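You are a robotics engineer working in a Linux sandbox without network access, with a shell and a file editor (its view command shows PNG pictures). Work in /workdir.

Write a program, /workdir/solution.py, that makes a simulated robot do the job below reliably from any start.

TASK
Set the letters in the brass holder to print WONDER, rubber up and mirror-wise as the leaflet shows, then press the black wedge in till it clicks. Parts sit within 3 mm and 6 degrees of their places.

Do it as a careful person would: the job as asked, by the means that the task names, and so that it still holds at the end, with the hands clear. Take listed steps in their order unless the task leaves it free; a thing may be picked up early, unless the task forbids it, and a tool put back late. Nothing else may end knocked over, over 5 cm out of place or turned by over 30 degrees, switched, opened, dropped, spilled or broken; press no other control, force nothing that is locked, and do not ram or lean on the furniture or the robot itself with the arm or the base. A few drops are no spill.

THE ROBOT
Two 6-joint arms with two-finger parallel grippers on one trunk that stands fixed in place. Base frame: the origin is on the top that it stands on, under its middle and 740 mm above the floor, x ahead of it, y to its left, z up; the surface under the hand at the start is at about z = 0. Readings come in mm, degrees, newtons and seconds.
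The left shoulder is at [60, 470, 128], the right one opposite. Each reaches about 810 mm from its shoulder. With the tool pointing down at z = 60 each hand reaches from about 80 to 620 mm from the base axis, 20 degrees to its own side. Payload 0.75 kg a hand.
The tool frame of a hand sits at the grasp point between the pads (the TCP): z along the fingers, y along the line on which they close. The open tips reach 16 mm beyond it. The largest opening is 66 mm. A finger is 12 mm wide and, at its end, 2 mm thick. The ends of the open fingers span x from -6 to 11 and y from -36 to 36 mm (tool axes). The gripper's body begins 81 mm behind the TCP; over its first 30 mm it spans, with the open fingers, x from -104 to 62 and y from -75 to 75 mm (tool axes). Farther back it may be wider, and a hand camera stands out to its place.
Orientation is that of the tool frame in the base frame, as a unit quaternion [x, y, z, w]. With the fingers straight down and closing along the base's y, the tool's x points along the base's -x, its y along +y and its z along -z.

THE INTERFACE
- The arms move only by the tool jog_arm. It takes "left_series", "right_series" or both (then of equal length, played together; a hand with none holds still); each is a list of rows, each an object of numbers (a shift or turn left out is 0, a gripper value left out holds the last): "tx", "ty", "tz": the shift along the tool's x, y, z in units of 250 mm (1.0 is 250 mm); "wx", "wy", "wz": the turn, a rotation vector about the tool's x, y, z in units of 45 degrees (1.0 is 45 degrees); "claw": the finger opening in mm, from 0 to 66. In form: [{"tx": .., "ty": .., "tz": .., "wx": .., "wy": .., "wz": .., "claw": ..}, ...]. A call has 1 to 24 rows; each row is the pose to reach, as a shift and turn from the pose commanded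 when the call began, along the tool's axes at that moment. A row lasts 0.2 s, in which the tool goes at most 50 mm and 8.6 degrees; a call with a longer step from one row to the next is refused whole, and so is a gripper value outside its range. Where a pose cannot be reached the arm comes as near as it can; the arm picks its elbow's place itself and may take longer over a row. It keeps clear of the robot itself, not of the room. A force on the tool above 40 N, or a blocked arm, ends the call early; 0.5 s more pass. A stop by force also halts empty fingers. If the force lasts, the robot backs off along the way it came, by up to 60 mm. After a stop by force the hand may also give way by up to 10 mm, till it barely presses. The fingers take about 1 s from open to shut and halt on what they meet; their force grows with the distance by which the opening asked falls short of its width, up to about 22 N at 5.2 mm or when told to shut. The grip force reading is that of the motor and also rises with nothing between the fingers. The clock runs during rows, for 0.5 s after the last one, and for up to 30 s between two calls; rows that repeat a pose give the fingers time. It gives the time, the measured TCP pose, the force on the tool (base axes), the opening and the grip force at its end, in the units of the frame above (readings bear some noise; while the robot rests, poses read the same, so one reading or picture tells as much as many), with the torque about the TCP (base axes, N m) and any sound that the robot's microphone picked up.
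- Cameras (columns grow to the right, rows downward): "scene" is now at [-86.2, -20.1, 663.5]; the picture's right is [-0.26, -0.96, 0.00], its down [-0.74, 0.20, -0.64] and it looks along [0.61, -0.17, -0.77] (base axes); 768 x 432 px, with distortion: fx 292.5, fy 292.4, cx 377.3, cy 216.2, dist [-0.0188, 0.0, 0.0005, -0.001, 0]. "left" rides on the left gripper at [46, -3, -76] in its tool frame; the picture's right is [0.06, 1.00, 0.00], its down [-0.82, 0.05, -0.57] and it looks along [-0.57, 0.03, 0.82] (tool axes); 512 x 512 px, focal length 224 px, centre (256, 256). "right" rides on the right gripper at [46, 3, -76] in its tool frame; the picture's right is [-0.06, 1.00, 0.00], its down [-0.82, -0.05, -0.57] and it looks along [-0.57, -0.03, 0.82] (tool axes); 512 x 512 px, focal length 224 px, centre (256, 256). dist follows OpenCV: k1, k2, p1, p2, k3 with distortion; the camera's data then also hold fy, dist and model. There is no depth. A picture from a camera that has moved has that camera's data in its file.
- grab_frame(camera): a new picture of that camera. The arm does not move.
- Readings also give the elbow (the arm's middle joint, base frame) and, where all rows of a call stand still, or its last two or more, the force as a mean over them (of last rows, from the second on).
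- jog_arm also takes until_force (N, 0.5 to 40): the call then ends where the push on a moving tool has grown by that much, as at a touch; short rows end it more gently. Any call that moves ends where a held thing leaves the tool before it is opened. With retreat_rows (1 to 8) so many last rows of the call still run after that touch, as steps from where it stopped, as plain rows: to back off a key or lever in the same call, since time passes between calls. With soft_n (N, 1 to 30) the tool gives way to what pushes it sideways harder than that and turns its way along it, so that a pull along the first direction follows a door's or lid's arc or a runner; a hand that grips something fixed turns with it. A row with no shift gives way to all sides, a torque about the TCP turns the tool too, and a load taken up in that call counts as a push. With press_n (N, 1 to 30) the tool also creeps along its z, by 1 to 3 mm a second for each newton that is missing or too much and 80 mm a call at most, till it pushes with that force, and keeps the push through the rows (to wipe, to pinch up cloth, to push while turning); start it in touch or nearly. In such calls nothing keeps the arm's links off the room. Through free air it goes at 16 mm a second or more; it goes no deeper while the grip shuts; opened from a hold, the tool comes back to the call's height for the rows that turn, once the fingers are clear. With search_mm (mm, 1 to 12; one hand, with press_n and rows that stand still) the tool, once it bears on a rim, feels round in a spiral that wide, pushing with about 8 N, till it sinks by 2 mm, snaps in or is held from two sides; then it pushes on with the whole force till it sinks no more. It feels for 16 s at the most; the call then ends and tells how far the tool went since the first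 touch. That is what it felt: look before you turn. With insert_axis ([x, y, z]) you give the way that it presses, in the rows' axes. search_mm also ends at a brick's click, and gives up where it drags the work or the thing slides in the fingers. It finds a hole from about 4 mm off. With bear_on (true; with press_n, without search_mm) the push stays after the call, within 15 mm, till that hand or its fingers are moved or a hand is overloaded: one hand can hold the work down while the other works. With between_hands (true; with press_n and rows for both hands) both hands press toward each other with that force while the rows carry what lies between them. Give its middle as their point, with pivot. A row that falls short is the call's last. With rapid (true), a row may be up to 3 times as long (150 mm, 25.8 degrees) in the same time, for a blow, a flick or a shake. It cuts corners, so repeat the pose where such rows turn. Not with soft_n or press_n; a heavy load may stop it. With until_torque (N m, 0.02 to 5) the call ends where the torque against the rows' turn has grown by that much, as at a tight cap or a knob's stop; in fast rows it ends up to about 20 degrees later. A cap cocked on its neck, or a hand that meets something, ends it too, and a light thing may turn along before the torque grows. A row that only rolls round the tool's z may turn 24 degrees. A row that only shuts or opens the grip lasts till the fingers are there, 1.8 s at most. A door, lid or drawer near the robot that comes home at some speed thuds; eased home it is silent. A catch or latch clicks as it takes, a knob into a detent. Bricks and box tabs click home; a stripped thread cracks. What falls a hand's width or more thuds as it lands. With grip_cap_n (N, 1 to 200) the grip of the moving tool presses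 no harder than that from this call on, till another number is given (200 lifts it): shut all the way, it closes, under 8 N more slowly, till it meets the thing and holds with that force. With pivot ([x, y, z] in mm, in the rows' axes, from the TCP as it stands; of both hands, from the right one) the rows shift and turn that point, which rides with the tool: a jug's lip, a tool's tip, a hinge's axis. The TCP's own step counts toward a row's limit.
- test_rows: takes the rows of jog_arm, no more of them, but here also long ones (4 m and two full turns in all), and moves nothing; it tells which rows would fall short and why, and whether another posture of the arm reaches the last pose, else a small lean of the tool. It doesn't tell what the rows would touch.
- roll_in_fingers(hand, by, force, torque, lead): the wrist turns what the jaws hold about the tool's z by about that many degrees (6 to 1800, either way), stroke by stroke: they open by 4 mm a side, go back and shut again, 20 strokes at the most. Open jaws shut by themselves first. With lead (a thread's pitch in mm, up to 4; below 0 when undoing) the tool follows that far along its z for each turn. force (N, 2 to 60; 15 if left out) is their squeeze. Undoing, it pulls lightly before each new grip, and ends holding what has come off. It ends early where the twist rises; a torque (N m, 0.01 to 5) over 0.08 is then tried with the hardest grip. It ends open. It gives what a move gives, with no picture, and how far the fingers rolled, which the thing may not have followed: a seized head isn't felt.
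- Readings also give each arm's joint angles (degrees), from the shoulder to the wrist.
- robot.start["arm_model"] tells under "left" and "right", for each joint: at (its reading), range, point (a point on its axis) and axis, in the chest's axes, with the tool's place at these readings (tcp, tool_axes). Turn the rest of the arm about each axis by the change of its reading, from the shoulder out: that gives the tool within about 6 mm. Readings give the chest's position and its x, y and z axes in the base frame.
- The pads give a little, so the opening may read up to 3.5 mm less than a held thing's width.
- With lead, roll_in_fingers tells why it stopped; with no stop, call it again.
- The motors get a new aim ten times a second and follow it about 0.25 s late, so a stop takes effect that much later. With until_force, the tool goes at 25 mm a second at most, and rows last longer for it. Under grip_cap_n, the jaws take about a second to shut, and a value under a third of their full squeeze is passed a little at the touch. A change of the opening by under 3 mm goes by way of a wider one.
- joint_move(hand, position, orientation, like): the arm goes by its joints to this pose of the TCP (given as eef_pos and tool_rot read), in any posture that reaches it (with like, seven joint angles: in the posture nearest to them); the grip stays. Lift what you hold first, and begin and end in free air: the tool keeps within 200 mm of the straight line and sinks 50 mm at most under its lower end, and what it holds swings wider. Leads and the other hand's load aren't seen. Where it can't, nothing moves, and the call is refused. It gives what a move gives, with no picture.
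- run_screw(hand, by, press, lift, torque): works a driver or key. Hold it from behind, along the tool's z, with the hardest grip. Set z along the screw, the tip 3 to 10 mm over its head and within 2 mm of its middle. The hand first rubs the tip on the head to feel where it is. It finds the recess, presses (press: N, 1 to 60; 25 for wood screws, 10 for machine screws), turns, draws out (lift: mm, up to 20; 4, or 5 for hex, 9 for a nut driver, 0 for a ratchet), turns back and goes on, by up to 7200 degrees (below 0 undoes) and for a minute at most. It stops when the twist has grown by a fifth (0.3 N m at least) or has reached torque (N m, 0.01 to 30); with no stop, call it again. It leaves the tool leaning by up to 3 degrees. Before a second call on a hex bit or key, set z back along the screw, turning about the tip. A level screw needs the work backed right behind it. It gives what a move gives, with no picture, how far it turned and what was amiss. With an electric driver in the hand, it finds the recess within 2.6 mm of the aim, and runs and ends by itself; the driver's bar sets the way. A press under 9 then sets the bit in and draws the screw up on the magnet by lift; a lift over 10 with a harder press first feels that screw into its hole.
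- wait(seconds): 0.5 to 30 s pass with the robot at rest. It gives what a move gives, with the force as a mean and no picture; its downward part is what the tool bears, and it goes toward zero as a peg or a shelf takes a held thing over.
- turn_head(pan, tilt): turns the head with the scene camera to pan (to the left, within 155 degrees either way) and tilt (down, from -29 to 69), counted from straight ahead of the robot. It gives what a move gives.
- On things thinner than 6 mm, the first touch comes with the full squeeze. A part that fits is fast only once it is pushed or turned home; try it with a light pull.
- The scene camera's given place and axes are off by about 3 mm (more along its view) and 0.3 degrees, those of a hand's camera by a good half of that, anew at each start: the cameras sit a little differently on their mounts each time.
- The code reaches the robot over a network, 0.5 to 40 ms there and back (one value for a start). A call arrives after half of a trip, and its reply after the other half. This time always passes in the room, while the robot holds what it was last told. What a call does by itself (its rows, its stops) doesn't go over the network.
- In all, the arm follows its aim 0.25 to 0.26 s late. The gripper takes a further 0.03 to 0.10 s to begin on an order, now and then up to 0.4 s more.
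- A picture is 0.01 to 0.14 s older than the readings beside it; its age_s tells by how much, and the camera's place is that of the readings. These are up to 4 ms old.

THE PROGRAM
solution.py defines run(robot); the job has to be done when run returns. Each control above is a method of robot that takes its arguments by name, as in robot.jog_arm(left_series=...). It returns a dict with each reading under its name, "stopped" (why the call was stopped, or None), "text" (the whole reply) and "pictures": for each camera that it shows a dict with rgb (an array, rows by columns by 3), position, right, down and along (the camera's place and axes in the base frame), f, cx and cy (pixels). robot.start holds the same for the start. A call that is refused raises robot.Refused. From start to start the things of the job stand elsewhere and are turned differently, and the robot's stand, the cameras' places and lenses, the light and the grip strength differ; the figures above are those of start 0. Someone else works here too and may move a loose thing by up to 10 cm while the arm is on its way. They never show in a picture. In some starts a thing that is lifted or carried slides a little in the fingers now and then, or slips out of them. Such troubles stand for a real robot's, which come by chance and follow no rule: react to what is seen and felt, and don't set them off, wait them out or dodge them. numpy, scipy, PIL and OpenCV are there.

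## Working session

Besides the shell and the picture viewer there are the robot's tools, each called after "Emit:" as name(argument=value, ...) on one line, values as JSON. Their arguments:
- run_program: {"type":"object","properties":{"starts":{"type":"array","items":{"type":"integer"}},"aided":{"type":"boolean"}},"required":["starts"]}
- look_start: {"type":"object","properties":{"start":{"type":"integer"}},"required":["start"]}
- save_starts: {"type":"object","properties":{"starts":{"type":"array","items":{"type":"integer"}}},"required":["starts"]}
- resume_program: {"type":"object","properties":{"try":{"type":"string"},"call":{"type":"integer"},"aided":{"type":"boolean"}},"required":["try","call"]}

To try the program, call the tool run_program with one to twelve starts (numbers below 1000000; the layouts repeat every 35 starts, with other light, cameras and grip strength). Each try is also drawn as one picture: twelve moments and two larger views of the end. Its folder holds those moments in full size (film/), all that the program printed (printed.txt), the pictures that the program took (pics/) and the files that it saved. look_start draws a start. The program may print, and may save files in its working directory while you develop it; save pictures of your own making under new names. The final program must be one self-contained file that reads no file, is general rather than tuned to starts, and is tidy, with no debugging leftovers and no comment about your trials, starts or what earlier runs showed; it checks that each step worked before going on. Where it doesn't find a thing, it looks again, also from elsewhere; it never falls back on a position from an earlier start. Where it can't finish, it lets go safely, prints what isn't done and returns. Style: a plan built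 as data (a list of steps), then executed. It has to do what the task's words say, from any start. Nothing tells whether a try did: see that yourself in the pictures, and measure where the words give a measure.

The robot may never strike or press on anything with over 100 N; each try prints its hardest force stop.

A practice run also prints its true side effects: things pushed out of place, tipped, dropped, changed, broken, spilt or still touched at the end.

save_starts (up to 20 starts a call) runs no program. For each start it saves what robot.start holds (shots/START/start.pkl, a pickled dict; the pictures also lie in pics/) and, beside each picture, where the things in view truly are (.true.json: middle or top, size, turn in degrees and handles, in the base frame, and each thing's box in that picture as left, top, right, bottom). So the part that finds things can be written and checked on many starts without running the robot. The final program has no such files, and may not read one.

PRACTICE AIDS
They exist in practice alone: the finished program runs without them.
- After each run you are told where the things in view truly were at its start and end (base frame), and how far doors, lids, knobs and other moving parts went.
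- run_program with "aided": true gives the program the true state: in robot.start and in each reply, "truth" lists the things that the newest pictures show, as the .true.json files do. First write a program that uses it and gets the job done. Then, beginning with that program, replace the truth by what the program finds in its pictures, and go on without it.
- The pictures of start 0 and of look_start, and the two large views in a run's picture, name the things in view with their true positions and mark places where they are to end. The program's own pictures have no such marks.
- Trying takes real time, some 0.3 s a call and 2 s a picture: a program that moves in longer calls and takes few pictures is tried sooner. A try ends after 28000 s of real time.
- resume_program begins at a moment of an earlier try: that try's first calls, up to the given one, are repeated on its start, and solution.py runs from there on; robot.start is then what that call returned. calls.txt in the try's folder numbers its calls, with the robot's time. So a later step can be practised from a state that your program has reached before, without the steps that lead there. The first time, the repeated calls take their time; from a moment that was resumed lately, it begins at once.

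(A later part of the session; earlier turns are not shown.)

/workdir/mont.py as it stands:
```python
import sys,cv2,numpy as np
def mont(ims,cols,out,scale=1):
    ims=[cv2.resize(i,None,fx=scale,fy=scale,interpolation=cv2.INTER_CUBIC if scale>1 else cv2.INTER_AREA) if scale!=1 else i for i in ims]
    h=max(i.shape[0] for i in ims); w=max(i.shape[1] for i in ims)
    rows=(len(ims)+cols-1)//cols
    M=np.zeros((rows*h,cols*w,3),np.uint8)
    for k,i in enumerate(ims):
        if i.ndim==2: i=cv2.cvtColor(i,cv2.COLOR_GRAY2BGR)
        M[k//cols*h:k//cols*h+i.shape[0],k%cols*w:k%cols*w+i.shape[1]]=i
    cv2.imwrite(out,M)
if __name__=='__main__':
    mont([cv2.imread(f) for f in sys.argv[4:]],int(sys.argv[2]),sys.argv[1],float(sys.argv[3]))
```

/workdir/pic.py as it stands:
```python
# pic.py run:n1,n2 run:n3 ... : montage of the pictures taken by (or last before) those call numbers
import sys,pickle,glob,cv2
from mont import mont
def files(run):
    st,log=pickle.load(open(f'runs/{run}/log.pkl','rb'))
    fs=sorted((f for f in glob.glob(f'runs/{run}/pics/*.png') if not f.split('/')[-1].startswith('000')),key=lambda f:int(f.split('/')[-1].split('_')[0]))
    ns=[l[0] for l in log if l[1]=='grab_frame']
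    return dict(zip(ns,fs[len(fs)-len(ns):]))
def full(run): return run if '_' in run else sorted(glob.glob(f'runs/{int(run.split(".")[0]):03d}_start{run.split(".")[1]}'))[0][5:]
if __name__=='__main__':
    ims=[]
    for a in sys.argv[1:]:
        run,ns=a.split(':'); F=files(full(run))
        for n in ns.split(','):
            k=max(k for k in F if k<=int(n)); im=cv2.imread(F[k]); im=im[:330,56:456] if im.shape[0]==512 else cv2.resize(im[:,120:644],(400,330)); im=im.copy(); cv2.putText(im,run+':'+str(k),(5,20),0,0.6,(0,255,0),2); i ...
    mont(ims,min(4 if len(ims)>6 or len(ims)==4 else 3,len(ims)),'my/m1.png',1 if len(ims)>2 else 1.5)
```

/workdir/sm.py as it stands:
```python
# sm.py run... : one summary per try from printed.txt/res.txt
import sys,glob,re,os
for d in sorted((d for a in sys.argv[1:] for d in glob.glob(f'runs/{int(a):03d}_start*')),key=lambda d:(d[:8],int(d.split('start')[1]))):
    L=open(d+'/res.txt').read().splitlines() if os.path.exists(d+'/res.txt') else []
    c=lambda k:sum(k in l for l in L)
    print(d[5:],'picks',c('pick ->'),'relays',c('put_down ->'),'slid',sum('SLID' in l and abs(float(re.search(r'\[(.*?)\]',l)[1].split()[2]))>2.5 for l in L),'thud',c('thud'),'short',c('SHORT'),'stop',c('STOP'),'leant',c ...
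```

Emit:
run_program(starts=[44,79,18,53,66,45,46,47,48,49,50,51], aided=true)

```text
start 44: the program ran to its end; ended at 328 s after 372 calls; force stops 0; side effects: none; picture: runs/026_start44/film.png
truly, at the start (base frame, mm): brass letter holder middle [180.0, -325.0, 12.0], turned 47.0 degrees; letter r stamp middle [274.0, -261.0, 16.0], turned -104.0 degrees; letter e stamp middle [316.0, -312.0, 16.0], turned -169.0 degrees; letter d stamp middle [344.0, -91.0, 16.0], turned 21.0 degrees; letter n stamp middle [265.0, -178.0, 16.0], turned 107.0 degrees; letter o stamp middle [432.0, -224.0, 16.0], turned 145.0 degrees; letter w stamp middle [398.0, -100.0, 16.0], turned 53.0 degrees; locking wedge middle [299.0, -512.0, 14.0], turned 108.0 degrees; shrine column middle [423.0, 345.0, 69.0], turned -90.0 degrees; shrine plinth middle [318.0, 495.0, 10.0], turned -90.0 degrees; letter s stamp middle [338.0, -460.0, 16.0], turned -90.0 degrees; shrine column middle [423.0, 285.0, 69.0], turned -90.0 degrees; leaflet middle [627.0, 495.0, 133.0], turned -90.0 degrees; column stand middle [423.0, 315.0, 10.0], turned -90.0 degrees; shrine roof middle [298.0, 270.0, 22.0], turned -90.0 degrees; brass finial middle [413.0, 220.0, 15.0], turned -90.0 degrees
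truly, at the end (base frame, mm): brass letter holder middle [179.0, -326.0, 12.0], turned 47.0 degrees; letter r stamp middle [139.0, -369.0, 27.0], turned 47.0 degrees; letter e stamp middle [150.0, -357.0, 27.0], turned 47.0 degrees; letter d stamp middle [161.0, -345.0, 27.0], turned 47.0 degrees; letter n stamp middle [174.0, -331.0, 27.0], turned -133.0 degrees; letter o stamp middle [188.0, -316.0, 27.0], turned -133.0 degrees; letter w stamp middle [205.0, -299.0, 27.0], turned 47.0 degrees; locking wedge middle [220.0, -283.0, 25.0], turned 47.0 degrees; shrine column middle [423.0, 345.0, 69.0], turned -90.0 degrees; letter s stamp middle [338.0, -460.0, 16.0], turned -90.0 degrees; shrine plinth middle [318.0, 495.0, 10.0], turned -90.0 degrees; shrine column middle [423.0, 285.0, 69.0], turned -90.0 degrees; leaflet middle [627.0, 495.0, 133.0], turned -90.0 degrees; column stand middle [423.0, 315.0, 10.0], turned -90.0 degrees; shrine roof middle [298.0, 270.0, 22.0], turned -90.0 degrees; leaflet middle [594.0, -238.0, 133.0], turned -94.0 degrees
Trying to set the W: the W is not where it was.
WONDER is set and the wedge has clicked.
calls 372 clock 328.3 cpu 13

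start 79: the program ran to its end; ended at 1265 s after 1157 calls; force stops 0; side effects: none; picture: runs/026_start79/film.png
truly, at the start (base frame, mm): brass letter holder middle [180.0, -325.0, 12.0], turned 47.0 degrees; letter r stamp middle [274.0, -261.0, 16.0], turned -104.0 degrees; letter e stamp middle [316.0, -311.0, 16.0], turned -169.0 degrees; letter d stamp middle [344.0, -91.0, 16.0], turned 21.0 degrees; letter n stamp middle [265.0, -177.0, 16.0], turned 107.0 degrees; letter o stamp middle [432.0, -224.0, 16.0], turned 146.0 degrees; letter w stamp middle [398.0, -100.0, 16.0], turned 53.0 degrees; locking wedge middle [299.0, -512.0, 14.0], turned 108.0 degrees; letter a stamp middle [268.0, -70.0, 16.0], turned -90.0 degrees; letter s stamp middle [338.0, -460.0, 16.0], turned -90.0 degrees; brass finial middle [413.0, 170.0, 15.0], turned -90.0 degrees; brass finial middle [413.0, 220.0, 15.0], turned -90.0 degrees; shrine roof middle [298.0, 270.0, 22.0], turned -90.0 degrees; shrine column middle [423.0, 285.0, 69.0], turned -90.0 degrees; leaflet middle [594.0, -238.0, 133.0], turned -94.0 degrees; column stand middle [423.0, 315.0, 10.0], turned -90.0 degrees
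truly, at the end (base frame, mm): brass letter holder middle [179.0, -326.0, 12.0], turned 47.0 degrees; letter r stamp middle [139.0, -368.0, 27.0], turned 47.0 degrees; letter e stamp middle [150.0, -357.0, 27.0], turned 47.0 degrees; letter d stamp middle [161.0, -345.0, 27.0], turned 47.0 degrees; letter n stamp middle [174.0, -331.0, 27.0], turned -133.0 degrees; letter o stamp middle [188.0, -317.0, 27.0], turned -133.0 degrees; letter w stamp middle [204.0, -299.0, 27.0], turned 47.0 degrees; locking wedge middle [220.0, -282.0, 25.0], turned -133.0 degrees; shrine column middle [423.0, 345.0, 69.0], turned -90.0 degrees; letter s stamp middle [338.0, -460.0, 16.0], turned -90.0 degrees; shrine plinth middle [318.0, 495.0, 10.0], turned -90.0 degrees; shrine column middle [423.0, 285.0, 69.0], turned -90.0 degrees; leaflet middle [627.0, 495.0, 133.0], turned -90.0 degrees; column stand middle [423.0, 315.0, 10.0], turned -90.0 degrees; shrine roof middle [298.0, 270.0, 22.0], turned -90.0 degrees; brass finial middle [413.0, 220.0, 15.0], turned -90.0 degrees
Trying to set the R: the R is not where it was.
Trying to press the wedge in till it clicks: the wedge cannot be brought to the holder.
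Trying to press the wedge in till it clicks: the wedge cannot be brought to the holder.
Trying to press the wedge in till it clicks: the wedge cannot be brought to the holder.
Trying to press the wedge in till it clicks: the wedge cannot be brought to the holder.
Trying to press the wedge in till it clicks: stopped in row 6 (right hand): the held thing left the tool; the commanded pose is now the measured one.
WONDER is set and the wedge has clicked.
calls 1157 clock 1265.2 cpu 61

start 18: the program ran to its end; ended at 319 s after 528 calls; force stops 0; side effects: none; picture: runs/026_start18/film.png
truly, at the start (base frame, mm): brass letter holder middle [229.0, -312.0, 12.0], turned 49.0 degrees; letter r stamp middle [344.0, -374.0, 16.0], turned 166.0 degrees; letter e stamp middle [383.0, -166.0, 16.0], turned -100.0 degrees; letter d stamp middle [248.0, -208.0, 16.0], turned -144.0 degrees; letter n stamp middle [321.0, -109.0, 16.0], turned -84.0 degrees; letter o stamp middle [341.0, -330.0, 16.0], turned 37.0 degrees; letter w stamp middle [382.0, -78.0, 16.0], turned 163.0 degrees; locking wedge middle [179.0, -419.0, 14.0], turned -35.0 degrees; shrine column middle [423.0, 345.0, 69.0], turned -90.0 degrees; letter s stamp middle [338.0, -460.0, 16.0], turned -90.0 degrees; shrine plinth middle [318.0, 495.0, 10.0], turned -90.0 degrees; shrine column middle [423.0, 285.0, 69.0], turned -90.0 degrees; column stand middle [423.0, 315.0, 10.0], turned -90.0 degrees; leaflet middle [627.0, 495.0, 133.0], turned -90.0 degrees; shrine roof middle [298.0, 270.0, 22.0], turned -90.0 degrees; leaflet middle [613.0, -275.0, 133.0], turned -94.0 degrees
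truly, at the end (base frame, mm): brass letter holder middle [225.0, -317.0, 12.0], turned 49.0 degrees; letter r stamp middle [186.0, -361.0, 27.0], turned 49.0 degrees; letter e stamp middle [197.0, -349.0, 27.0], turned 49.0 degrees; letter d stamp middle [208.0, -337.0, 27.0], turned 49.0 degrees; letter n stamp middle [220.0, -323.0, 27.0], turned 49.0 degrees; letter o stamp middle [234.0, -307.0, 27.0], turned 49.0 degrees; letter w stamp middle [249.0, -289.0, 27.0], turned 49.0 degrees; locking wedge middle [264.0, -272.0, 25.0], turned 50.0 degrees; shrine column middle [423.0, 345.0, 69.0], turned -90.0 degrees; shrine plinth middle [318.0, 495.0, 10.0], turned -90.0 degrees; letter s stamp middle [338.0, -460.0, 16.0], turned -90.0 degrees; shrine column middle [423.0, 285.0, 69.0], turned -90.0 degrees; column stand middle [423.0, 315.0, 10.0], turned -90.0 degrees; leaflet middle [627.0, 495.0, 133.0], turned -90.0 degrees; shrine roof middle [298.0, 270.0, 22.0], turned -90.0 degrees; brass finial middle [413.0, 220.0, 15.0], turned -90.0 degrees
WONDER is set and the wedge has clicked.
calls 528 clock 319.3 cpu 12

start 53: the program ran to its end; ended at 430 s after 889 calls; force stops 2, the hardest at 41 N; side effects: none; picture: runs/026_start53/film.png
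truly, at the start (base frame, mm): brass letter holder middle [229.0, -312.0, 12.0], turned 49.0 degrees; letter r stamp middle [344.0, -374.0, 16.0], turned 166.0 degrees; letter e stamp middle [383.0, -166.0, 16.0], turned -100.0 degrees; letter d stamp middle [248.0, -208.0, 16.0], turned -144.0 degrees; letter n stamp middle [321.0, -109.0, 16.0], turned -84.0 degrees; letter o stamp middle [341.0, -330.0, 16.0], turned 37.0 degrees; letter w stamp middle [382.0, -78.0, 16.0], turned 163.0 degrees; locking wedge middle [179.0, -419.0, 14.0], turned -35.0 degrees; shrine column middle [423.0, 345.0, 69.0], turned -90.0 degrees; letter s stamp middle [338.0, -460.0, 16.0], turned -90.0 degrees; shrine plinth middle [318.0, 495.0, 10.0], turned -90.0 degrees; shrine column middle [423.0, 285.0, 69.0], turned -90.0 degrees; column stand middle [423.0, 315.0, 10.0], turned -90.0 degrees; leaflet middle [627.0, 495.0, 133.0], turned -90.0 degrees; shrine roof middle [298.0, 270.0, 22.0], turned -90.0 degrees; leaflet middle [613.0, -275.0, 133.0], turned -94.0 degrees
truly, at the end (base frame, mm): brass letter holder middle [225.0, -318.0, 12.0], turned 50.0 degrees; letter r stamp middle [186.0, -362.0, 27.0], turned 49.0 degrees; letter e stamp middle [197.0, -350.0, 27.0], turned 49.0 degrees; letter d stamp middle [208.0, -338.0, 27.0], turned 49.0 degrees; letter n stamp middle [219.0, -323.0, 27.0], turned 49.0 degrees; letter o stamp middle [233.0, -308.0, 27.0], turned 49.0 degrees; letter w stamp middle [249.0, -289.0, 27.0], turned 49.0 degrees; locking wedge middle [263.0, -272.0, 25.0], turned -131.0 degrees; shrine column middle [423.0, 345.0, 69.0], turned -90.0 degrees; shrine plinth middle [318.0, 495.0, 10.0], turned -90.0 degrees; letter s stamp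 middle [338.0, -460.0, 16.0], turned -90.0 degrees; shrine column middle [423.0, 285.0, 69.0], turned -90.0 degrees; column stand middle [423.0, 315.0, 10.0], turned -90.0 degrees; leaflet middle [627.0, 495.0, 133.0], turned -90.0 degrees; shrine roof middle [298.0, 270.0, 22.0], turned -90.0 degrees; brass finial middle [413.0, 220.0, 15.0], turned -90.0 degrees
Trying to set the D: the D is not where it was.
Trying to set the D: the D has left the fingers.
Trying to set the D: stopped in row 2 (right hand): the held thing left the tool; the commanded pose is now the measured one.
Trying to set the D: stopped in row 10 (right hand): the force on the tool passed its limit at 41 N (the readings are from after the stop); the commanded pose is now the measured one.
Trying to set the D: stopped in row 6 (right hand): the force on the tool passed its limit at 40 N (the readings are from after the stop); the commanded pose is now the measured one.
Trying to press the wedge in till it clicks: no hand gets at the wedge.
WONDER is set and the wedge has clicked.
calls 889 clock 429.8 cpu 21

start 66: the program ran to its end; ended at 436 s after 394 calls; force stops 0; side effects: none; picture: runs/026_start66/film.png
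truly, at the start (base frame, mm): brass letter holder middle [88.0, -231.0, 12.0], turned -128.0 degrees; letter r stamp middle [344.0, -112.0, 16.0], turned -125.0 degrees; letter e stamp middle [138.0, -119.0, 16.0], turned -51.0 degrees; letter d stamp middle [205.0, -238.0, 16.0], turned 123.0 degrees; letter n stamp middle [280.0, -346.0, 16.0], turned 64.0 degrees; letter o stamp middle [363.0, -288.0, 16.0], turned 5.0 degrees; letter w stamp middle [372.0, -60.0, 16.0], turned 67.0 degrees; locking wedge middle [70.0, -354.0, 14.0], turned 115.0 degrees; shrine column middle [323.0, 395.0, 69.0], turned -90.0 degrees; leaflet middle [527.0, 545.0, 133.0], turned -90.0 degrees; shrine column middle [323.0, 335.0, 69.0], turned -90.0 degrees; column stand middle [323.0, 365.0, 10.0], turned -90.0 degrees; letter s stamp middle [238.0, -410.0, 16.0], turned -90.0 degrees; plum paint tub middle [578.0, -495.0, 23.0], turned -105.0 degrees; shrine plinth middle [218.0, 545.0, 10.0], turned -90.0 degrees; brass finial middle [313.0, 270.0, 15.0], turned -90.0 degrees
truly, at the end (base frame, mm): brass letter holder middle [88.0, -231.0, 12.0], turned -127.0 degrees; letter r stamp middle [123.0, -185.0, 27.0], turned -127.0 degrees; letter e stamp middle [113.0, -197.0, 27.0], turned -127.0 degrees; letter d stamp middle [103.0, -210.0, 27.0], turned -127.0 degrees; letter n stamp middle [92.0, -225.0, 27.0], turned -127.0 degrees; letter o stamp middle [80.0, -241.0, 27.0], turned 53.0 degrees; letter w stamp middle [65.0, -261.0, 27.0], turned -127.0 degrees; locking wedge middle [52.0, -278.0, 25.0], turned -127.0 degrees; shrine column middle [323.0, 395.0, 69.0], turned -90.0 degrees; leaflet middle [527.0, 545.0, 133.0], turned -90.0 degrees; shrine column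 middle [323.0, 335.0, 69.0], turned -90.0 degrees; column stand middle [323.0, 365.0, 10.0], turned -90.0 degrees; letter s stamp middle [238.0, -410.0, 16.0], turned -90.0 degrees; shrine plinth middle [218.0, 545.0, 10.0], turned -90.0 degrees; plum paint tub middle [578.0, -495.0, 23.0], turned -105.0 degrees; brass finial middle [313.0, 270.0, 15.0], turned -90.0 degrees
Trying to press the wedge in till it clicks: the wedge is nowhere to be seen.
WONDER is set and the wedge has clicked.
calls 394 clock 435.8 cpu 15

start 45: the program ran to its end; ended at 359 s after 245 calls; force stops 0; side effects: none; picture: runs/026_start45/film.png
truly, at the start (base frame, mm): brass letter holder middle [197.0, -296.0, 12.0], turned -56.0 degrees; letter r stamp middle [320.0, -320.0, 16.0], turned -26.0 degrees; letter e stamp middle [327.0, -137.0, 16.0], turned -35.0 degrees; letter d stamp middle [282.0, -9.0, 16.0], turned -163.0 degrees; letter n stamp middle [288.0, -231.0, 16.0], turned 50.0 degrees; letter o stamp middle [190.0, -174.0, 16.0], turned -100.0 degrees; letter w stamp middle [338.0, 80.0, 16.0], turned 175.0 degrees; locking wedge middle [259.0, -119.0, 14.0], turned 59.0 degrees; shrine column middle [373.0, 395.0, 69.0], turned -90.0 degrees; shrine column middle [373.0, 335.0, 69.0], turned -90.0 degrees; column stand middle [373.0, 365.0, 10.0], turned -90.0 degrees; leaflet middle [576.0, 545.0, 133.0], turned -90.0 degrees; shrine plinth middle [268.0, 545.0, 10.0], turned -90.0 degrees; brass finial middle [363.0, 270.0, 15.0], turned -90.0 degrees; shrine roof middle [248.0, 320.0, 22.0], turned -90.0 degrees; brass finial middle [363.0, 220.0, 15.0], turned -90.0 degrees
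truly, at the end (base frame, mm): brass letter holder middle [196.0, -296.0, 12.0], turned -55.0 degrees; letter r stamp middle [163.0, -248.0, 27.0], turned -55.0 degrees; letter e stamp middle [172.0, -260.0, 27.0], turned -55.0 degrees; letter d stamp middle [182.0, -274.0, 27.0], turned -55.0 degrees; letter n stamp middle [192.0, -289.0, 27.0], turned 125.0 degrees; letter o stamp middle [204.0, -306.0, 27.0], turned -55.0 degrees; letter w stamp middle [218.0, -326.0, 27.0], turned -55.0 degrees; locking wedge middle [230.0, -345.0, 25.0], turned -55.0 degrees; shrine column middle [373.0, 395.0, 69.0], turned -90.0 degrees; shrine column middle [373.0, 335.0, 69.0], turned -90.0 degrees; leaflet middle [576.0, 545.0, 133.0], turned -90.0 degrees; column stand middle [373.0, 365.0, 10.0], turned -90.0 degrees; letter s stamp middle [288.0, -410.0, 16.0], turned -90.0 degrees; shrine plinth middle [268.0, 545.0, 10.0], turned -90.0 degrees; brass finial middle [363.0, 270.0, 15.0], turned -90.0 degrees; shrine roof middle [248.0, 320.0, 22.0], turned -90.0 degrees
Trying to set the N: the N is not where it was.
Trying to set the W: the fingers do not get round the W.
WONDER is set and the wedge has clicked.
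calls 245 clock 359.1 cpu 11

start 46: the program ran to its end; ended at 378 s after 242 calls; force stops 0; side effects: none; picture: runs/026_start46/film.png
truly, at the start (base frame, mm): brass letter holder middle [294.0, -161.0, 12.0], turned 76.0 degrees; letter r stamp middle [432.0, -183.0, 16.0], turned -101.0 degrees; letter e stamp middle [307.0, -276.0, 16.0], turned 33.0 degrees; letter d stamp middle [158.0, -191.0, 16.0], turned -91.0 degrees; letter n stamp middle [402.0, -326.0, 16.0], turned -77.0 degrees; letter o stamp middle [387.0, -109.0, 16.0], turned 36.0 degrees; letter w stamp middle [461.0, 56.0, 16.0], turned 167.0 degrees; locking wedge middle [384.0, 73.0, 14.0], turned 36.0 degrees; shrine column middle [423.0, 395.0, 69.0], turned -90.0 degrees; shrine column middle [423.0, 335.0, 69.0], turned -90.0 degrees; letter s stamp middle [338.0, -410.0, 16.0], turned -90.0 degrees; shrine plinth middle [318.0, 545.0, 10.0], turned -90.0 degrees; column stand middle [423.0, 365.0, 10.0], turned -90.0 degrees; leaflet middle [626.0, 545.0, 133.0], turned -90.0 degrees; shrine roof middle [298.0, 320.0, 22.0], turned -90.0 degrees; brass finial middle [413.0, 270.0, 15.0], turned -90.0 degrees
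truly, at the end (base frame, mm): brass letter holder middle [294.0, -161.0, 12.0], turned 76.0 degrees; letter r stamp middle [280.0, -218.0, 27.0], turned 76.0 degrees; letter e stamp middle [284.0, -203.0, 27.0], turned 76.0 degrees; letter d stamp middle [288.0, -187.0, 27.0], turned 76.0 degrees; letter n stamp middle [292.0, -169.0, 27.0], turned -104.0 degrees; letter o stamp middle [297.0, -149.0, 27.0], turned 76.0 degrees; letter w stamp middle [303.0, -125.0, 27.0], turned 76.0 degrees; locking wedge middle [309.0, -104.0, 25.0], turned -104.0 degrees; shrine column middle [423.0, 395.0, 69.0], turned -90.0 degrees; shrine column middle [423.0, 335.0, 69.0], turned -90.0 degrees; letter s stamp middle [338.0, -410.0, 16.0], turned -90.0 degrees; shrine plinth middle [318.0, 545.0, 10.0], turned -90.0 degrees; column stand middle [423.0, 365.0, 10.0], turned -90.0 degrees; leaflet middle [626.0, 545.0, 133.0], turned -90.0 degrees; shrine roof middle [298.0, 320.0, 22.0], turned -90.0 degrees; brass finial middle [413.0, 270.0, 15.0], turned -90.0 degrees
Trying to set the W: the W is not where it was.
WONDER is set and the wedge has clicked.
calls 242 clock 377.8 cpu 15

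start 47: the program ran to its end; ended at 353 s after 252 calls; force stops 0; side effects: none; picture: runs/026_start47/film.png
truly, at the start (base frame, mm): brass letter holder middle [369.0, -83.0, 12.0], turned -10.0 degrees; letter r stamp middle [428.0, -255.0, 16.0], turned 160.0 degrees; letter e stamp middle [169.0, -256.0, 16.0], turned 56.0 degrees; letter d stamp middle [353.0, -6.0, 16.0], turned 3.0 degrees; letter n stamp middle [436.0, -303.0, 16.0], turned 98.0 degrees; letter o stamp middle [249.0, -199.0, 16.0], turned -173.0 degrees; letter w stamp middle [379.0, 35.0, 16.0], turned -88.0 degrees; locking wedge middle [264.0, -436.0, 14.0], turned 143.0 degrees; letter a stamp middle [268.0, -20.0, 16.0], turned -90.0 degrees; brass finial middle [413.0, 220.0, 15.0], turned -90.0 degrees; letter s stamp middle [338.0, -410.0, 16.0], turned -90.0 degrees; brass finial middle [413.0, 270.0, 15.0], turned -90.0 degrees; shrine column middle [423.0, 335.0, 69.0], turned -90.0 degrees; shrine roof middle [298.0, 320.0, 22.0], turned -90.0 degrees; leaflet middle [608.0, -187.0, 133.0], turned -91.0 degrees; moss paint tub middle [678.0, 105.0, 23.0], turned -90.0 degrees
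truly, at the end (base frame, mm): brass letter holder middle [368.0, -85.0, 12.0], turned -9.0 degrees; letter r stamp middle [310.0, -76.0, 27.0], turned -9.0 degrees; letter e stamp middle [326.0, -78.0, 27.0], turned -9.0 degrees; letter d stamp middle [342.0, -80.0, 27.0], turned -9.0 degrees; letter n stamp middle [361.0, -83.0, 27.0], turned -9.0 degrees; letter o stamp middle [381.0, -87.0, 27.0], turned 171.0 degrees; letter w stamp middle [405.0, -91.0, 27.0], turned -9.0 degrees; locking wedge middle [427.0, -94.0, 25.0], turned -9.0 degrees; shrine column middle [423.0, 395.0, 69.0], turned -90.0 degrees; shrine column middle [423.0, 335.0, 69.0], turned -90.0 degrees; letter s stamp middle [338.0, -410.0, 16.0], turned -90.0 degrees; shrine plinth middle [318.0, 545.0, 10.0], turned -90.0 degrees; column stand middle [423.0, 365.0, 10.0], turned -90.0 degrees; leaflet middle [626.0, 545.0, 133.0], turned -90.0 degrees; shrine roof middle [298.0, 320.0, 22.0], turned -90.0 degrees; brass finial middle [413.0, 270.0, 15.0], turned -90.0 degrees
Trying to set the O: the O is no longer there.
WONDER is set and the wedge has clicked.
calls 252 clock 352.7 cpu 10

start 48: the program ran to its end; ended at 447 s after 296 calls; force stops 0; side effects: none; picture: runs/026_start48/film.png
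truly, at the start (base frame, mm): brass letter holder middle [336.0, 12.0, 12.0], turned 79.0 degrees; letter r stamp middle [412.0, -32.0, 16.0], turned 178.0 degrees; letter e stamp middle [470.0, -127.0, 16.0], turned 92.0 degrees; letter d stamp middle [439.0, -233.0, 16.0], turned -145.0 degrees; letter n stamp middle [306.0, -136.0, 16.0], turned -100.0 degrees; letter o stamp middle [418.0, -297.0, 16.0], turned 26.0 degrees; letter w stamp middle [212.0, -207.0, 16.0], turned -47.0 degrees; locking wedge middle [216.0, 0.0, 14.0], turned -100.0 degrees; letter a stamp middle [268.0, -20.0, 16.0], turned -90.0 degrees; brass finial middle [413.0, 220.0, 15.0], turned -90.0 degrees; brass finial middle [413.0, 270.0, 15.0], turned -90.0 degrees; shrine column middle [423.0, 335.0, 69.0], turned -90.0 degrees; shrine roof middle [298.0, 320.0, 22.0], turned -90.0 degrees; letter s stamp middle [338.0, -410.0, 16.0], turned -90.0 degrees; shrine column middle [423.0, 395.0, 69.0], turned -90.0 degrees; column stand middle [423.0, 365.0, 10.0], turned -90.0 degrees
truly, at the end (base frame, mm): brass letter holder middle [335.0, 9.0, 12.0], turned 79.0 degrees; letter r stamp middle [323.0, -49.0, 27.0], turned 79.0 degrees; letter e stamp middle [327.0, -33.0, 27.0], turned 79.0 degrees; letter d stamp middle [330.0, -17.0, 27.0], turned 79.0 degrees; letter n stamp middle [334.0, 1.0, 27.0], turned -101.0 degrees; letter o stamp middle [338.0, 22.0, 27.0], turned 79.0 degrees; letter w stamp middle [343.0, 45.0, 27.0], turned 79.0 degrees; locking wedge middle [196.0, -99.0, 14.0], turned -101.0 degrees; shrine column middle [423.0, 395.0, 69.0], turned -90.0 degrees; shrine column middle [423.0, 335.0, 69.0], turned -90.0 degrees; letter s stamp middle [338.0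, -410.0, 16.0], turned -90.0 degrees; shrine plinth middle [318.0, 545.0, 10.0], turned -90.0 degrees; column stand middle [423.0, 365.0, 10.0], turned -90.0 degrees; leaflet middle [627.0, 545.0, 133.0], turned -90.0 degrees; shrine roof middle [298.0, 320.0, 22.0], turned -90.0 degrees; brass finial middle [413.0, 270.0, 15.0], turned -90.0 degrees
Trying to press the wedge in till it clicks: the holder is not where it was.
Trying to press the wedge in till it clicks: the holder is not where it was.
Trying to press the wedge in till it clicks: something is in the way of the wedge.
Trying to press the wedge in till it clicks: something is in the way of the wedge.
Trying to press the wedge in till it clicks: the holder is not where it was.
Trying to press the wedge in till it clicks: the holder is not where it was.
Trying to press the wedge in till it clicks: the holder is not where it was.
Trying to press the wedge in till it clicks: the holder is not where it was.
Trying to press the wedge in till it clicks: the holder is not where it was.
Trying to press the wedge in till it clicks: the holder is not where it was.
Not done: press the wedge in till it clicks; take the hands away.
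calls 296 clock 446.7 cpu 14

start 49: the program ran to its end; ended at 299 s after 200 calls; force stops 0; side effects: none; picture: runs/026_start49/film.png
truly, at the start (base frame, mm): brass letter holder middle [252.0, -298.0, 12.0], turned 1.0 degrees; letter r stamp middle [138.0, -238.0, 16.0], turned -11.0 degrees; letter e stamp middle [125.0, -97.0, 16.0], turned 147.0 degrees; letter d stamp middle [122.0, -28.0, 16.0], turned 58.0 degrees; letter n stamp middle [398.0, -336.0, 16.0], turned 109.0 degrees; letter o stamp middle [333.0, -230.0, 16.0], turned -38.0 degrees; letter w stamp middle [332.0, -134.0, 16.0], turned -168.0 degrees; locking wedge middle [261.0, -131.0, 14.0], turned -47.0 degrees; shrine column middle [373.0, 345.0, 69.0], turned -90.0 degrees; leaflet middle [577.0, 495.0, 133.0], turned -90.0 degrees; letter s stamp middle [288.0, -460.0, 16.0], turned -90.0 degrees; shrine column middle [373.0, 285.0, 69.0], turned -90.0 degrees; shrine plinth middle [268.0, 495.0, 10.0], turned -90.0 degrees; column stand middle [373.0, 315.0, 10.0], turned -90.0 degrees; brass finial middle [363.0, 220.0, 15.0], turned -90.0 degrees; leaflet middle [573.0, -253.0, 133.0], turned -92.0 degrees
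truly, at the end (base frame, mm): brass letter holder middle [251.0, -299.0, 12.0], turned 1.0 degrees; letter r stamp middle [193.0, -300.0, 27.0], turned 1.0 degrees; letter e stamp middle [209.0, -300.0, 27.0], turned 1.0 degrees; letter d stamp middle [225.0, -299.0, 27.0], turned 1.0 degrees; letter n stamp middle [244.0, -299.0, 27.0], turned 1.0 degrees; letter o stamp middle [264.0, -298.0, 27.0], turned -179.0 degrees; letter w stamp middle [289.0, -297.0, 27.0], turned 1.0 degrees; locking wedge middle [311.0, -297.0, 25.0], turned -179.0 degrees; letter s stamp middle [288.0, -460.0, 16.0], turned -90.0 degrees; shrine column middle [373.0, 345.0, 69.0], turned -90.0 degrees; leaflet middle [577.0, 495.0, 133.0], turned -90.0 degrees; shrine column middle [373.0, 285.0, 69.0], turned -90.0 degrees; shrine plinth middle [268.0, 495.0, 10.0], turned -90.0 degrees; column stand middle [373.0, 315.0, 10.0], turned -90.0 degrees; leaflet middle [573.0, -253.0, 133.0], turned -92.0 degrees; plum paint tub middle [628.0, -545.0, 23.0], turned -105.0 degrees
WONDER is set and the wedge has clicked.
calls 200 clock 299.3 cpu 8

start 50: the program ran to its end; ended at 482 s after 311 calls; force stops 0; side effects: none; picture: runs/026_start50/film.png
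truly, at the start (base frame, mm): brass letter holder middle [263.0, 127.0, 12.0], turned -28.0 degrees; letter r stamp middle [268.0, -350.0, 16.0], turned -171.0 degrees; letter e stamp middle [166.0, -48.0, 16.0], turned 112.0 degrees; letter d stamp middle [304.0, -81.0, 16.0], turned 21.0 degrees; letter n stamp middle [160.0, -176.0, 16.0], turned -64.0 degrees; letter o stamp middle [322.0, -194.0, 16.0], turned 18.0 degrees; letter w stamp middle [219.0, -111.0, 16.0], turned 94.0 degrees; locking wedge middle [317.0, -284.0, 14.0], turned -125.0 degrees; brass finial middle [363.0, 220.0, 15.0], turned -90.0 degrees; letter a stamp middle [218.0, -20.0, 16.0], turned -90.0 degrees; brass finial middle [363.0, 270.0, 15.0], turned -90.0 degrees; shrine column middle [373.0, 335.0, 69.0], turned -90.0 degrees; shrine roof middle [248.0, 320.0, 22.0], turned -90.0 degrees; leaflet middle [564.0, -187.0, 133.0], turned -89.0 degrees; shrine column middle [373.0, 395.0, 69.0], turned -90.0 degrees; column stand middle [373.0, 365.0, 10.0], turned -90.0 degrees
truly, at the end (base frame, mm): brass letter holder middle [263.0, 127.0, 12.0], turned -28.0 degrees; letter r stamp middle [211.0, 154.0, 27.0], turned -27.0 degrees; letter e stamp middle [225.0, 147.0, 27.0], turned -27.0 degrees; letter d stamp middle [240.0, 139.0, 27.0], turned -27.0 degrees; letter n stamp middle [256.0, 130.0, 27.0], turned 153.0 degrees; letter o stamp middle [275.0, 121.0, 27.0], turned -27.0 degrees; letter w stamp middle [296.0, 110.0, 27.0], turned -27.0 degrees; locking wedge middle [316.0, 99.0, 25.0], turned 153.0 degrees; shrine column middle [373.0, 395.0, 69.0], turned -90.0 degrees; shrine column middle [373.0, 335.0, 69.0], turned -90.0 degrees; leaflet middle [576.0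, 545.0, 133.0], turned -90.0 degrees; column stand middle [373.0, 365.0, 10.0], turned -90.0 degrees; letter s stamp middle [288.0, -410.0, 16.0], turned -90.0 degrees; shrine plinth middle [268.0, 545.0, 10.0], turned -90.0 degrees; brass finial middle [363.0, 270.0, 15.0], turned -90.0 degrees; shrine roof middle [248.0, 320.0, 22.0], turned -90.0 degrees
WONDER is set and the wedge has clicked.
calls 311 clock 481.7 cpu 14

start 51: the program ran to its end; ended at 600 s after 534 calls; force stops 0; side effects: none; picture: runs/026_start51/film.png
truly, at the start (base frame, mm): brass letter holder middle [242.0, -265.0, 12.0], turned 0.0 degrees; letter r stamp middle [248.0, -124.0, 16.0], turned -14.0 degrees; letter e stamp middle [401.0, -6.0, 16.0], turned 67.0 degrees; letter d stamp middle [195.0, -371.0, 16.0], turned 116.0 degrees; letter n stamp middle [81.0, -348.0, 16.0], turned -13.0 degrees; letter o stamp middle [407.0, -252.0, 16.0], turned 118.0 degrees; letter w stamp middle [284.0, -63.0, 16.0], turned 4.0 degrees; locking wedge middle [419.0, -56.0, 14.0], turned -174.0 degrees; letter a stamp middle [218.0, -20.0, 16.0], turned -90.0 degrees; letter s stamp middle [288.0, -410.0, 16.0], turned -90.0 degrees; brass finial middle [363.0, 220.0, 15.0], turned -90.0 degrees; brass finial middle [363.0, 270.0, 15.0], turned -90.0 degrees; plum paint tub middle [628.0, -495.0, 23.0], turned -105.0 degrees; leaflet middle [571.0, -184.0, 133.0], turned -90.0 degrees; shrine column middle [373.0, 335.0, 69.0], turned -90.0 degrees; shrine roof middle [248.0, 320.0, 22.0], turned -90.0 degrees
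truly, at the end (base frame, mm): brass letter holder middle [242.0, -265.0, 12.0], turned 0.0 degrees; letter r stamp middle [183.0, -265.0, 27.0], turned 0.0 degrees; letter e stamp middle [199.0, -265.0, 27.0], turned 0.0 degrees; letter d stamp middle [215.0, -265.0, 27.0], turned 0.0 degrees; letter n stamp middle [234.0, -265.0, 27.0], turned -180.0 degrees; letter o stamp middle [255.0, -265.0, 27.0], turned 0.0 degrees; letter w stamp middle [279.0, -265.0, 27.0], turned 0.0 degrees; locking wedge middle [301.0, -265.0, 25.0], turned 0.0 degrees; shrine column middle [373.0, 395.0, 69.0], turned -90.0 degrees; shrine column middle [373.0, 335.0, 69.0], turned -90.0 degrees; leaflet middle [577.0, 545.0, 133.0], turned -90.0 degrees; column stand middle [373.0, 365.0, 10.0], turned -90.0 degrees; letter s stamp middle [288.0, -410.0, 16.0], turned -90.0 degrees; shrine plinth middle [268.0, 545.0, 10.0], turned -90.0 degrees; brass finial middle [363.0, 270.0, 15.0], turned -90.0 degrees; shrine roof middle [248.0, 320.0, 22.0], turned -90.0 degrees
Trying to set the W: the W is not where it was.
Trying to set the W: the W cannot be brought to the holder.
Trying to set the W: stopped in row 9 (right hand): the held thing left the tool; the commanded pose is now the measured one.
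WONDER is set and the wedge has clicked.
calls 534 clock 600.3 cpu 24
```

```bash
cd /workdir; python3 sm.py 26; grep -n -v "push\|  fit" runs/026_start48/res.txt | sed -n '/pick wedge/,$p' | cut -c1-260 | head -90
```

```text
026_start18 picks 9 relays 1 slid 2 thud 0 short 0 stop 0 leant 0 maxF 12 left 0 calls 527
026_start44 picks 7 relays 0 slid 1 thud 0 short 0 stop 0 leant 0 maxF 13 left 0 calls 371
026_start45 picks 8 relays 1 slid 0 thud 0 short 0 stop 0 leant 0 maxF 13 left 1 calls 244
026_start46 picks 8 relays 1 slid 0 thud 0 short 0 stop 0 leant 0 maxF 9 left 1 calls 241
026_start47 picks 7 relays 0 slid 0 thud 0 short 0 stop 0 leant 0 maxF 8 left 0 calls 251
026_start48 picks 7 relays 1 slid 2 thud 0 short 0 stop 0 leant 0 maxF 10 left 1 calls 294
026_start49 picks 7 relays 0 slid 0 thud 0 short 0 stop 0 leant 0 maxF 10 left 0 calls 199
026_start50 picks 11 relays 4 slid 0 thud 0 short 0 stop 0 leant 0 maxF 8 left 7 calls 310
026_start51 picks 19 relays 12 slid 0 thud 0 short 0 stop 1 leant 0 maxF 15 left 0 calls 533
026_start53 picks 10 relays 2 slid 1 thud 0 short 0 stop 3 leant 0 maxF 16 left 0 calls 888
026_start66 picks 8 relays 1 slid 0 thud 0 short 0 stop 0 leant 0 maxF 15 left 0 calls 392
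026_start79 picks 41 relays 33 slid 0 thud 0 short 0 stop 1 leant 0 maxF 13 left 0 calls 1156
117:207   304  pick wedge
118:212   316   study -> wedge(212,7,86) S(337,-418,91) A(268,-29,-89) strangers [] off [0. 0. 0. 0. 0. 0.]
119:212   316   sight_piece -> [213.7   8.3   1.4] [-0.   0.  85.5] true [216.   0.   0.] [  -0.   -0. -100.]
120:214   319   sight_piece -> [219.1   9.1  -0.3] [-0.   0.  85.8] true [216.   0.   0.] [  -0.   -0. -100.]
121:220   326     SLID [-2.3  0.1 -0.1] [ 0.3  1.1 -0.9] {}
122:220   326  pick -> wedge left w 21.1 direct 1 hold [ 6.5  0.2 32.4] pitch 12
123:220   326  insert wedge cost 0.5 slack 0 entry 0
137:222   328   !! insert the holder is not where it was
138:222   328  recover 
139:226   336  survey -> S(337,-418,91) A(268,-29,-89) strangers [] H [339.8   0.2  -2.1] [-0.  -0.  78.8]
140:226   336  insert wedge cost 0.5 slack 0 entry 0
141:229   342     SLID [-0.  -0.  -2.7] [-0.  0.  0.] {'on_brass': True}
155:229   342   !! insert the holder is not where it was
156:229   342  recover 
157:233   350  survey -> S(337,-418,91) A(268,-29,-89) strangers [] H [339.8   0.2  -2.1] [-0.  -0.  78.8]
158:233   350  insert wedge cost 0.5 slack 0 entry 0
159:236   356     SLID [-0.  -0.  -4.5] [-0.  0.  0.] {'on_brass': True}
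173:236   356   sight_holder -> piece [53.2 -8.4 56.3] [-0.4  0.  -5.8] TRUE wedge dxyz [22.9 -5.5 61. ] yaw -5 tilt 5
174:240   362     settle left 6.3 of 2.0 after 2
175:240   362   !! insert something is in the way of the wedge
176:240   362  recover 
177:241   364  insert wedge cost 0.5 slack 0 entry 0
191:243   365   sight_holder -> piece [60.2 -0.6 53.5] [ 0.7 -0.7  0.1] TRUE wedge dxyz [ 3.1  1.8 58. ] yaw 1 tilt 4
192:246   370     settle left 8.0 of 2.0 after 2
193:246   370   !! insert something is in the way of the wedge
194:246   370  recover 
195:247   372  insert wedge cost 0.5 slack 0 entry 0
209:249   374   !! insert the holder is not where it was
210:249   374  recover 
211:253   382  survey -> S(337,-418,91) A(268,-29,-89) strangers [] H [336.7   7.    0. ] [ 0.   0.  78.4]
212:253   382  insert wedge cost 0.5 slack 0 entry 0
226:256   388   sight_holder -> piece [34.9 -4.  59.2] [-0.1  0.1 -6.1] TRUE wedge dxyz [32.3 -1.7 64. ] yaw -5 tilt 5
228:259   391   !! insert the holder is not where it was
229:259   391  recover 
230:260   393  insert wedge cost 0.5 slack 0 entry 0
244:262   394   !! insert the holder is not where it was
245:262   394  recover 
246:266   402  survey -> S(337,-418,91) A(268,-29,-89) strangers [] H [341.3  10.8   3.2] [-0.   0.  84.3]
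247:266   402  insert wedge cost 0.5 slack 0 entry 0
261:269   408   sight_holder -> piece [35.8  2.5 62.5] [-0.2  0.1 -0.1] TRUE wedge dxyz [33.9  5.8 67. ] yaw 1 tilt 5
263:272   412   !! insert the holder is not where it was
264:272   412  recover 
265:273   414  insert wedge cost 0.5 slack 0 entry 0
278:275   415   sight_holder -> piece [33.3  2.1 52.1] [ 0.6 -0.3  0.1] TRUE wedge dxyz [31.1  4.2 57. ] yaw 1 tilt 5
280:278   419   !! insert the holder is not where it was
281:278   419  recover 
282:279   420  insert wedge cost 0.5 slack 0 entry 0
296:281   422   sight_holder -> piece [33.8  1.3 52.5] [ 0.9 -0.3  0.3] TRUE wedge dxyz [31.3  3.2 58. ] yaw 1 tilt 4
298:284   425   !! insert the holder is not where it was
299:284   425  recover 
300:285   427  put_down wedge
304:294   440  put_down -> S(337,-418,91) A(268,-29,-89) wedge(200,-90,84) strangers []
```

```bash
cd /workdir && sed -n 123,137p runs/026_start48/res.txt; sed -n 177,192p runs/026_start48/res.txt;  sed -n 226,229p runs/026_start48/res.txt; python3 pic.py 26.48:206,222,236,243,256,259
```

```text
220   326  insert wedge cost 0.5 slack 0 entry 0
222   328     fit sight_holder 0.46 n49 a1 [-0.5 -0.4  3.6] [ 0.3 -0.3  1.1]
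222   328     fit sight_holder 0.60 n58 a1 [-1.1  1.2  5.7] [ 0.   0.4 -0.4]
222   328     fit sight_holder 0.40 n52 a1 [ 0.2 -0.1  3.3] [ 0.4 -0.4  0.9]
222   328     fit sight_holder 0.61 n55 a1 [-0.8  1.2  5.7] [ 0.   0.3 -0.4]
222   328     fit sight_holder 0.57 n78 a18 [ 1.6  0.6 -1.2] [ 0.2 -0.9 -0.4]
222   328     fit sight_holder 0.62 n53 a1 [2.1 1.2 5.7] [ 0.   0.3 -0.4]
222   328     fit sight_holder 0.57 n78 a18 [-3.4  0.6 -1.2] [ 0.2 -0.9 -0.4]
222   328     fit sight_holder 0.74 n56 a8 [2.6 1.3 5.7] [ 0.   0.3 -0.4]
222   328     fit sight_holder 0.40 n55 a0 [0.3 0.6 0.2] [ 0.4 -0.9  0. ]
222   328     fit sight_holder 0.70 n44 a2 [1.  1.3 5.6] [ 0.   0.1 -0.4]
222   328     fit sight_holder 0.38 n55 a0 [0.1 0.2 2.7] [ 0.4 -0.4  0.7]
222   328     fit sight_holder 0.72 n43 a2 [4.5 1.3 5.7] [ 0.   0.1 -0.4]
222   328     fit sight_holder 0.43 n63 a0 [0.3 0.5 1.3] [ 0.5 -0.9  0.3]
222   328   !! insert the holder is not where it was
241   364  insert wedge cost 0.5 slack 0 entry 0
243   365     fit sight_holder 0.44 n54 a7 [ 1.7 -0.4 -2.2] [0.2 0.  1.8]
243   365     fit sight_holder 0.41 n48 a3 [ 1.2 -0.7 -2. ] [0.2 0.  2. ]
243   365     fit sight_holder 0.42 n55 a6 [ 1.1 -0.3 -2. ] [ 0.2 -0.3  1.6]
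243   365     fit sight_holder 0.40 n38 a0 [ 0.  -1.  -1.7] [0.2 0.  2.3]
243   365     fit sight_holder 0.42 n56 a5 [-3.8 -0.3 -2. ] [0.2 0.2 1.6]
243   365     fit sight_holder 0.64 n52 a2 [-2.1  1.6 -0.5] [ 0.   0.5 -0. ]
243   365     fit sight_holder 0.42 n56 a1 [-1.3 -0.1 -1.9] [ 0.2 -0.1  1.4]
243   365     fit sight_holder 0.66 n49 a2 [-0.5  1.6 -0.5] [ 0.   0.4 -0. ]
243   365     fit sight_holder 0.44 n61 a1 [-1.2  0.1 -2.1] [ 0.2 -0.1  1.3]
243   365     fit sight_holder 0.75 n48 a5 [-0.8  1.6 -0.5] [ 0.   0.4 -0. ]
243   365     fit sight_holder 0.42 n61 a1 [-0.7  0.2 -2.3] [ 0.2 -0.1  1.3]
243   365     fit sight_holder 0.72 n39 a1 [-1.2  1.6 -0.5] [-0.   0.3 -0. ]
243   365     fit sight_holder 0.52 n77 a6 [ 0.   0.7 -9.1] [ 0.   1.1 -0.1]
243   365   sight_holder -> piece [60.2 -0.6 53.5] [ 0.7 -0.7  0.1] TRUE wedge dxyz [ 3.1  1.8 58. ] yaw 1 tilt 4
246   370     settle left 8.0 of 2.0 after 2
256   388   sight_holder -> piece [34.9 -4.  59.2] [-0.1  0.1 -6.1] TRUE wedge dxyz [32.3 -1.7 64. ] yaw -5 tilt 5
259   391     fit sight_holder 0.50 n74 a0 [-0.4  0.6 -6.9] [ 0.  1. -0.]
259   391   !! insert the holder is not where it was
259   391  recover 
```

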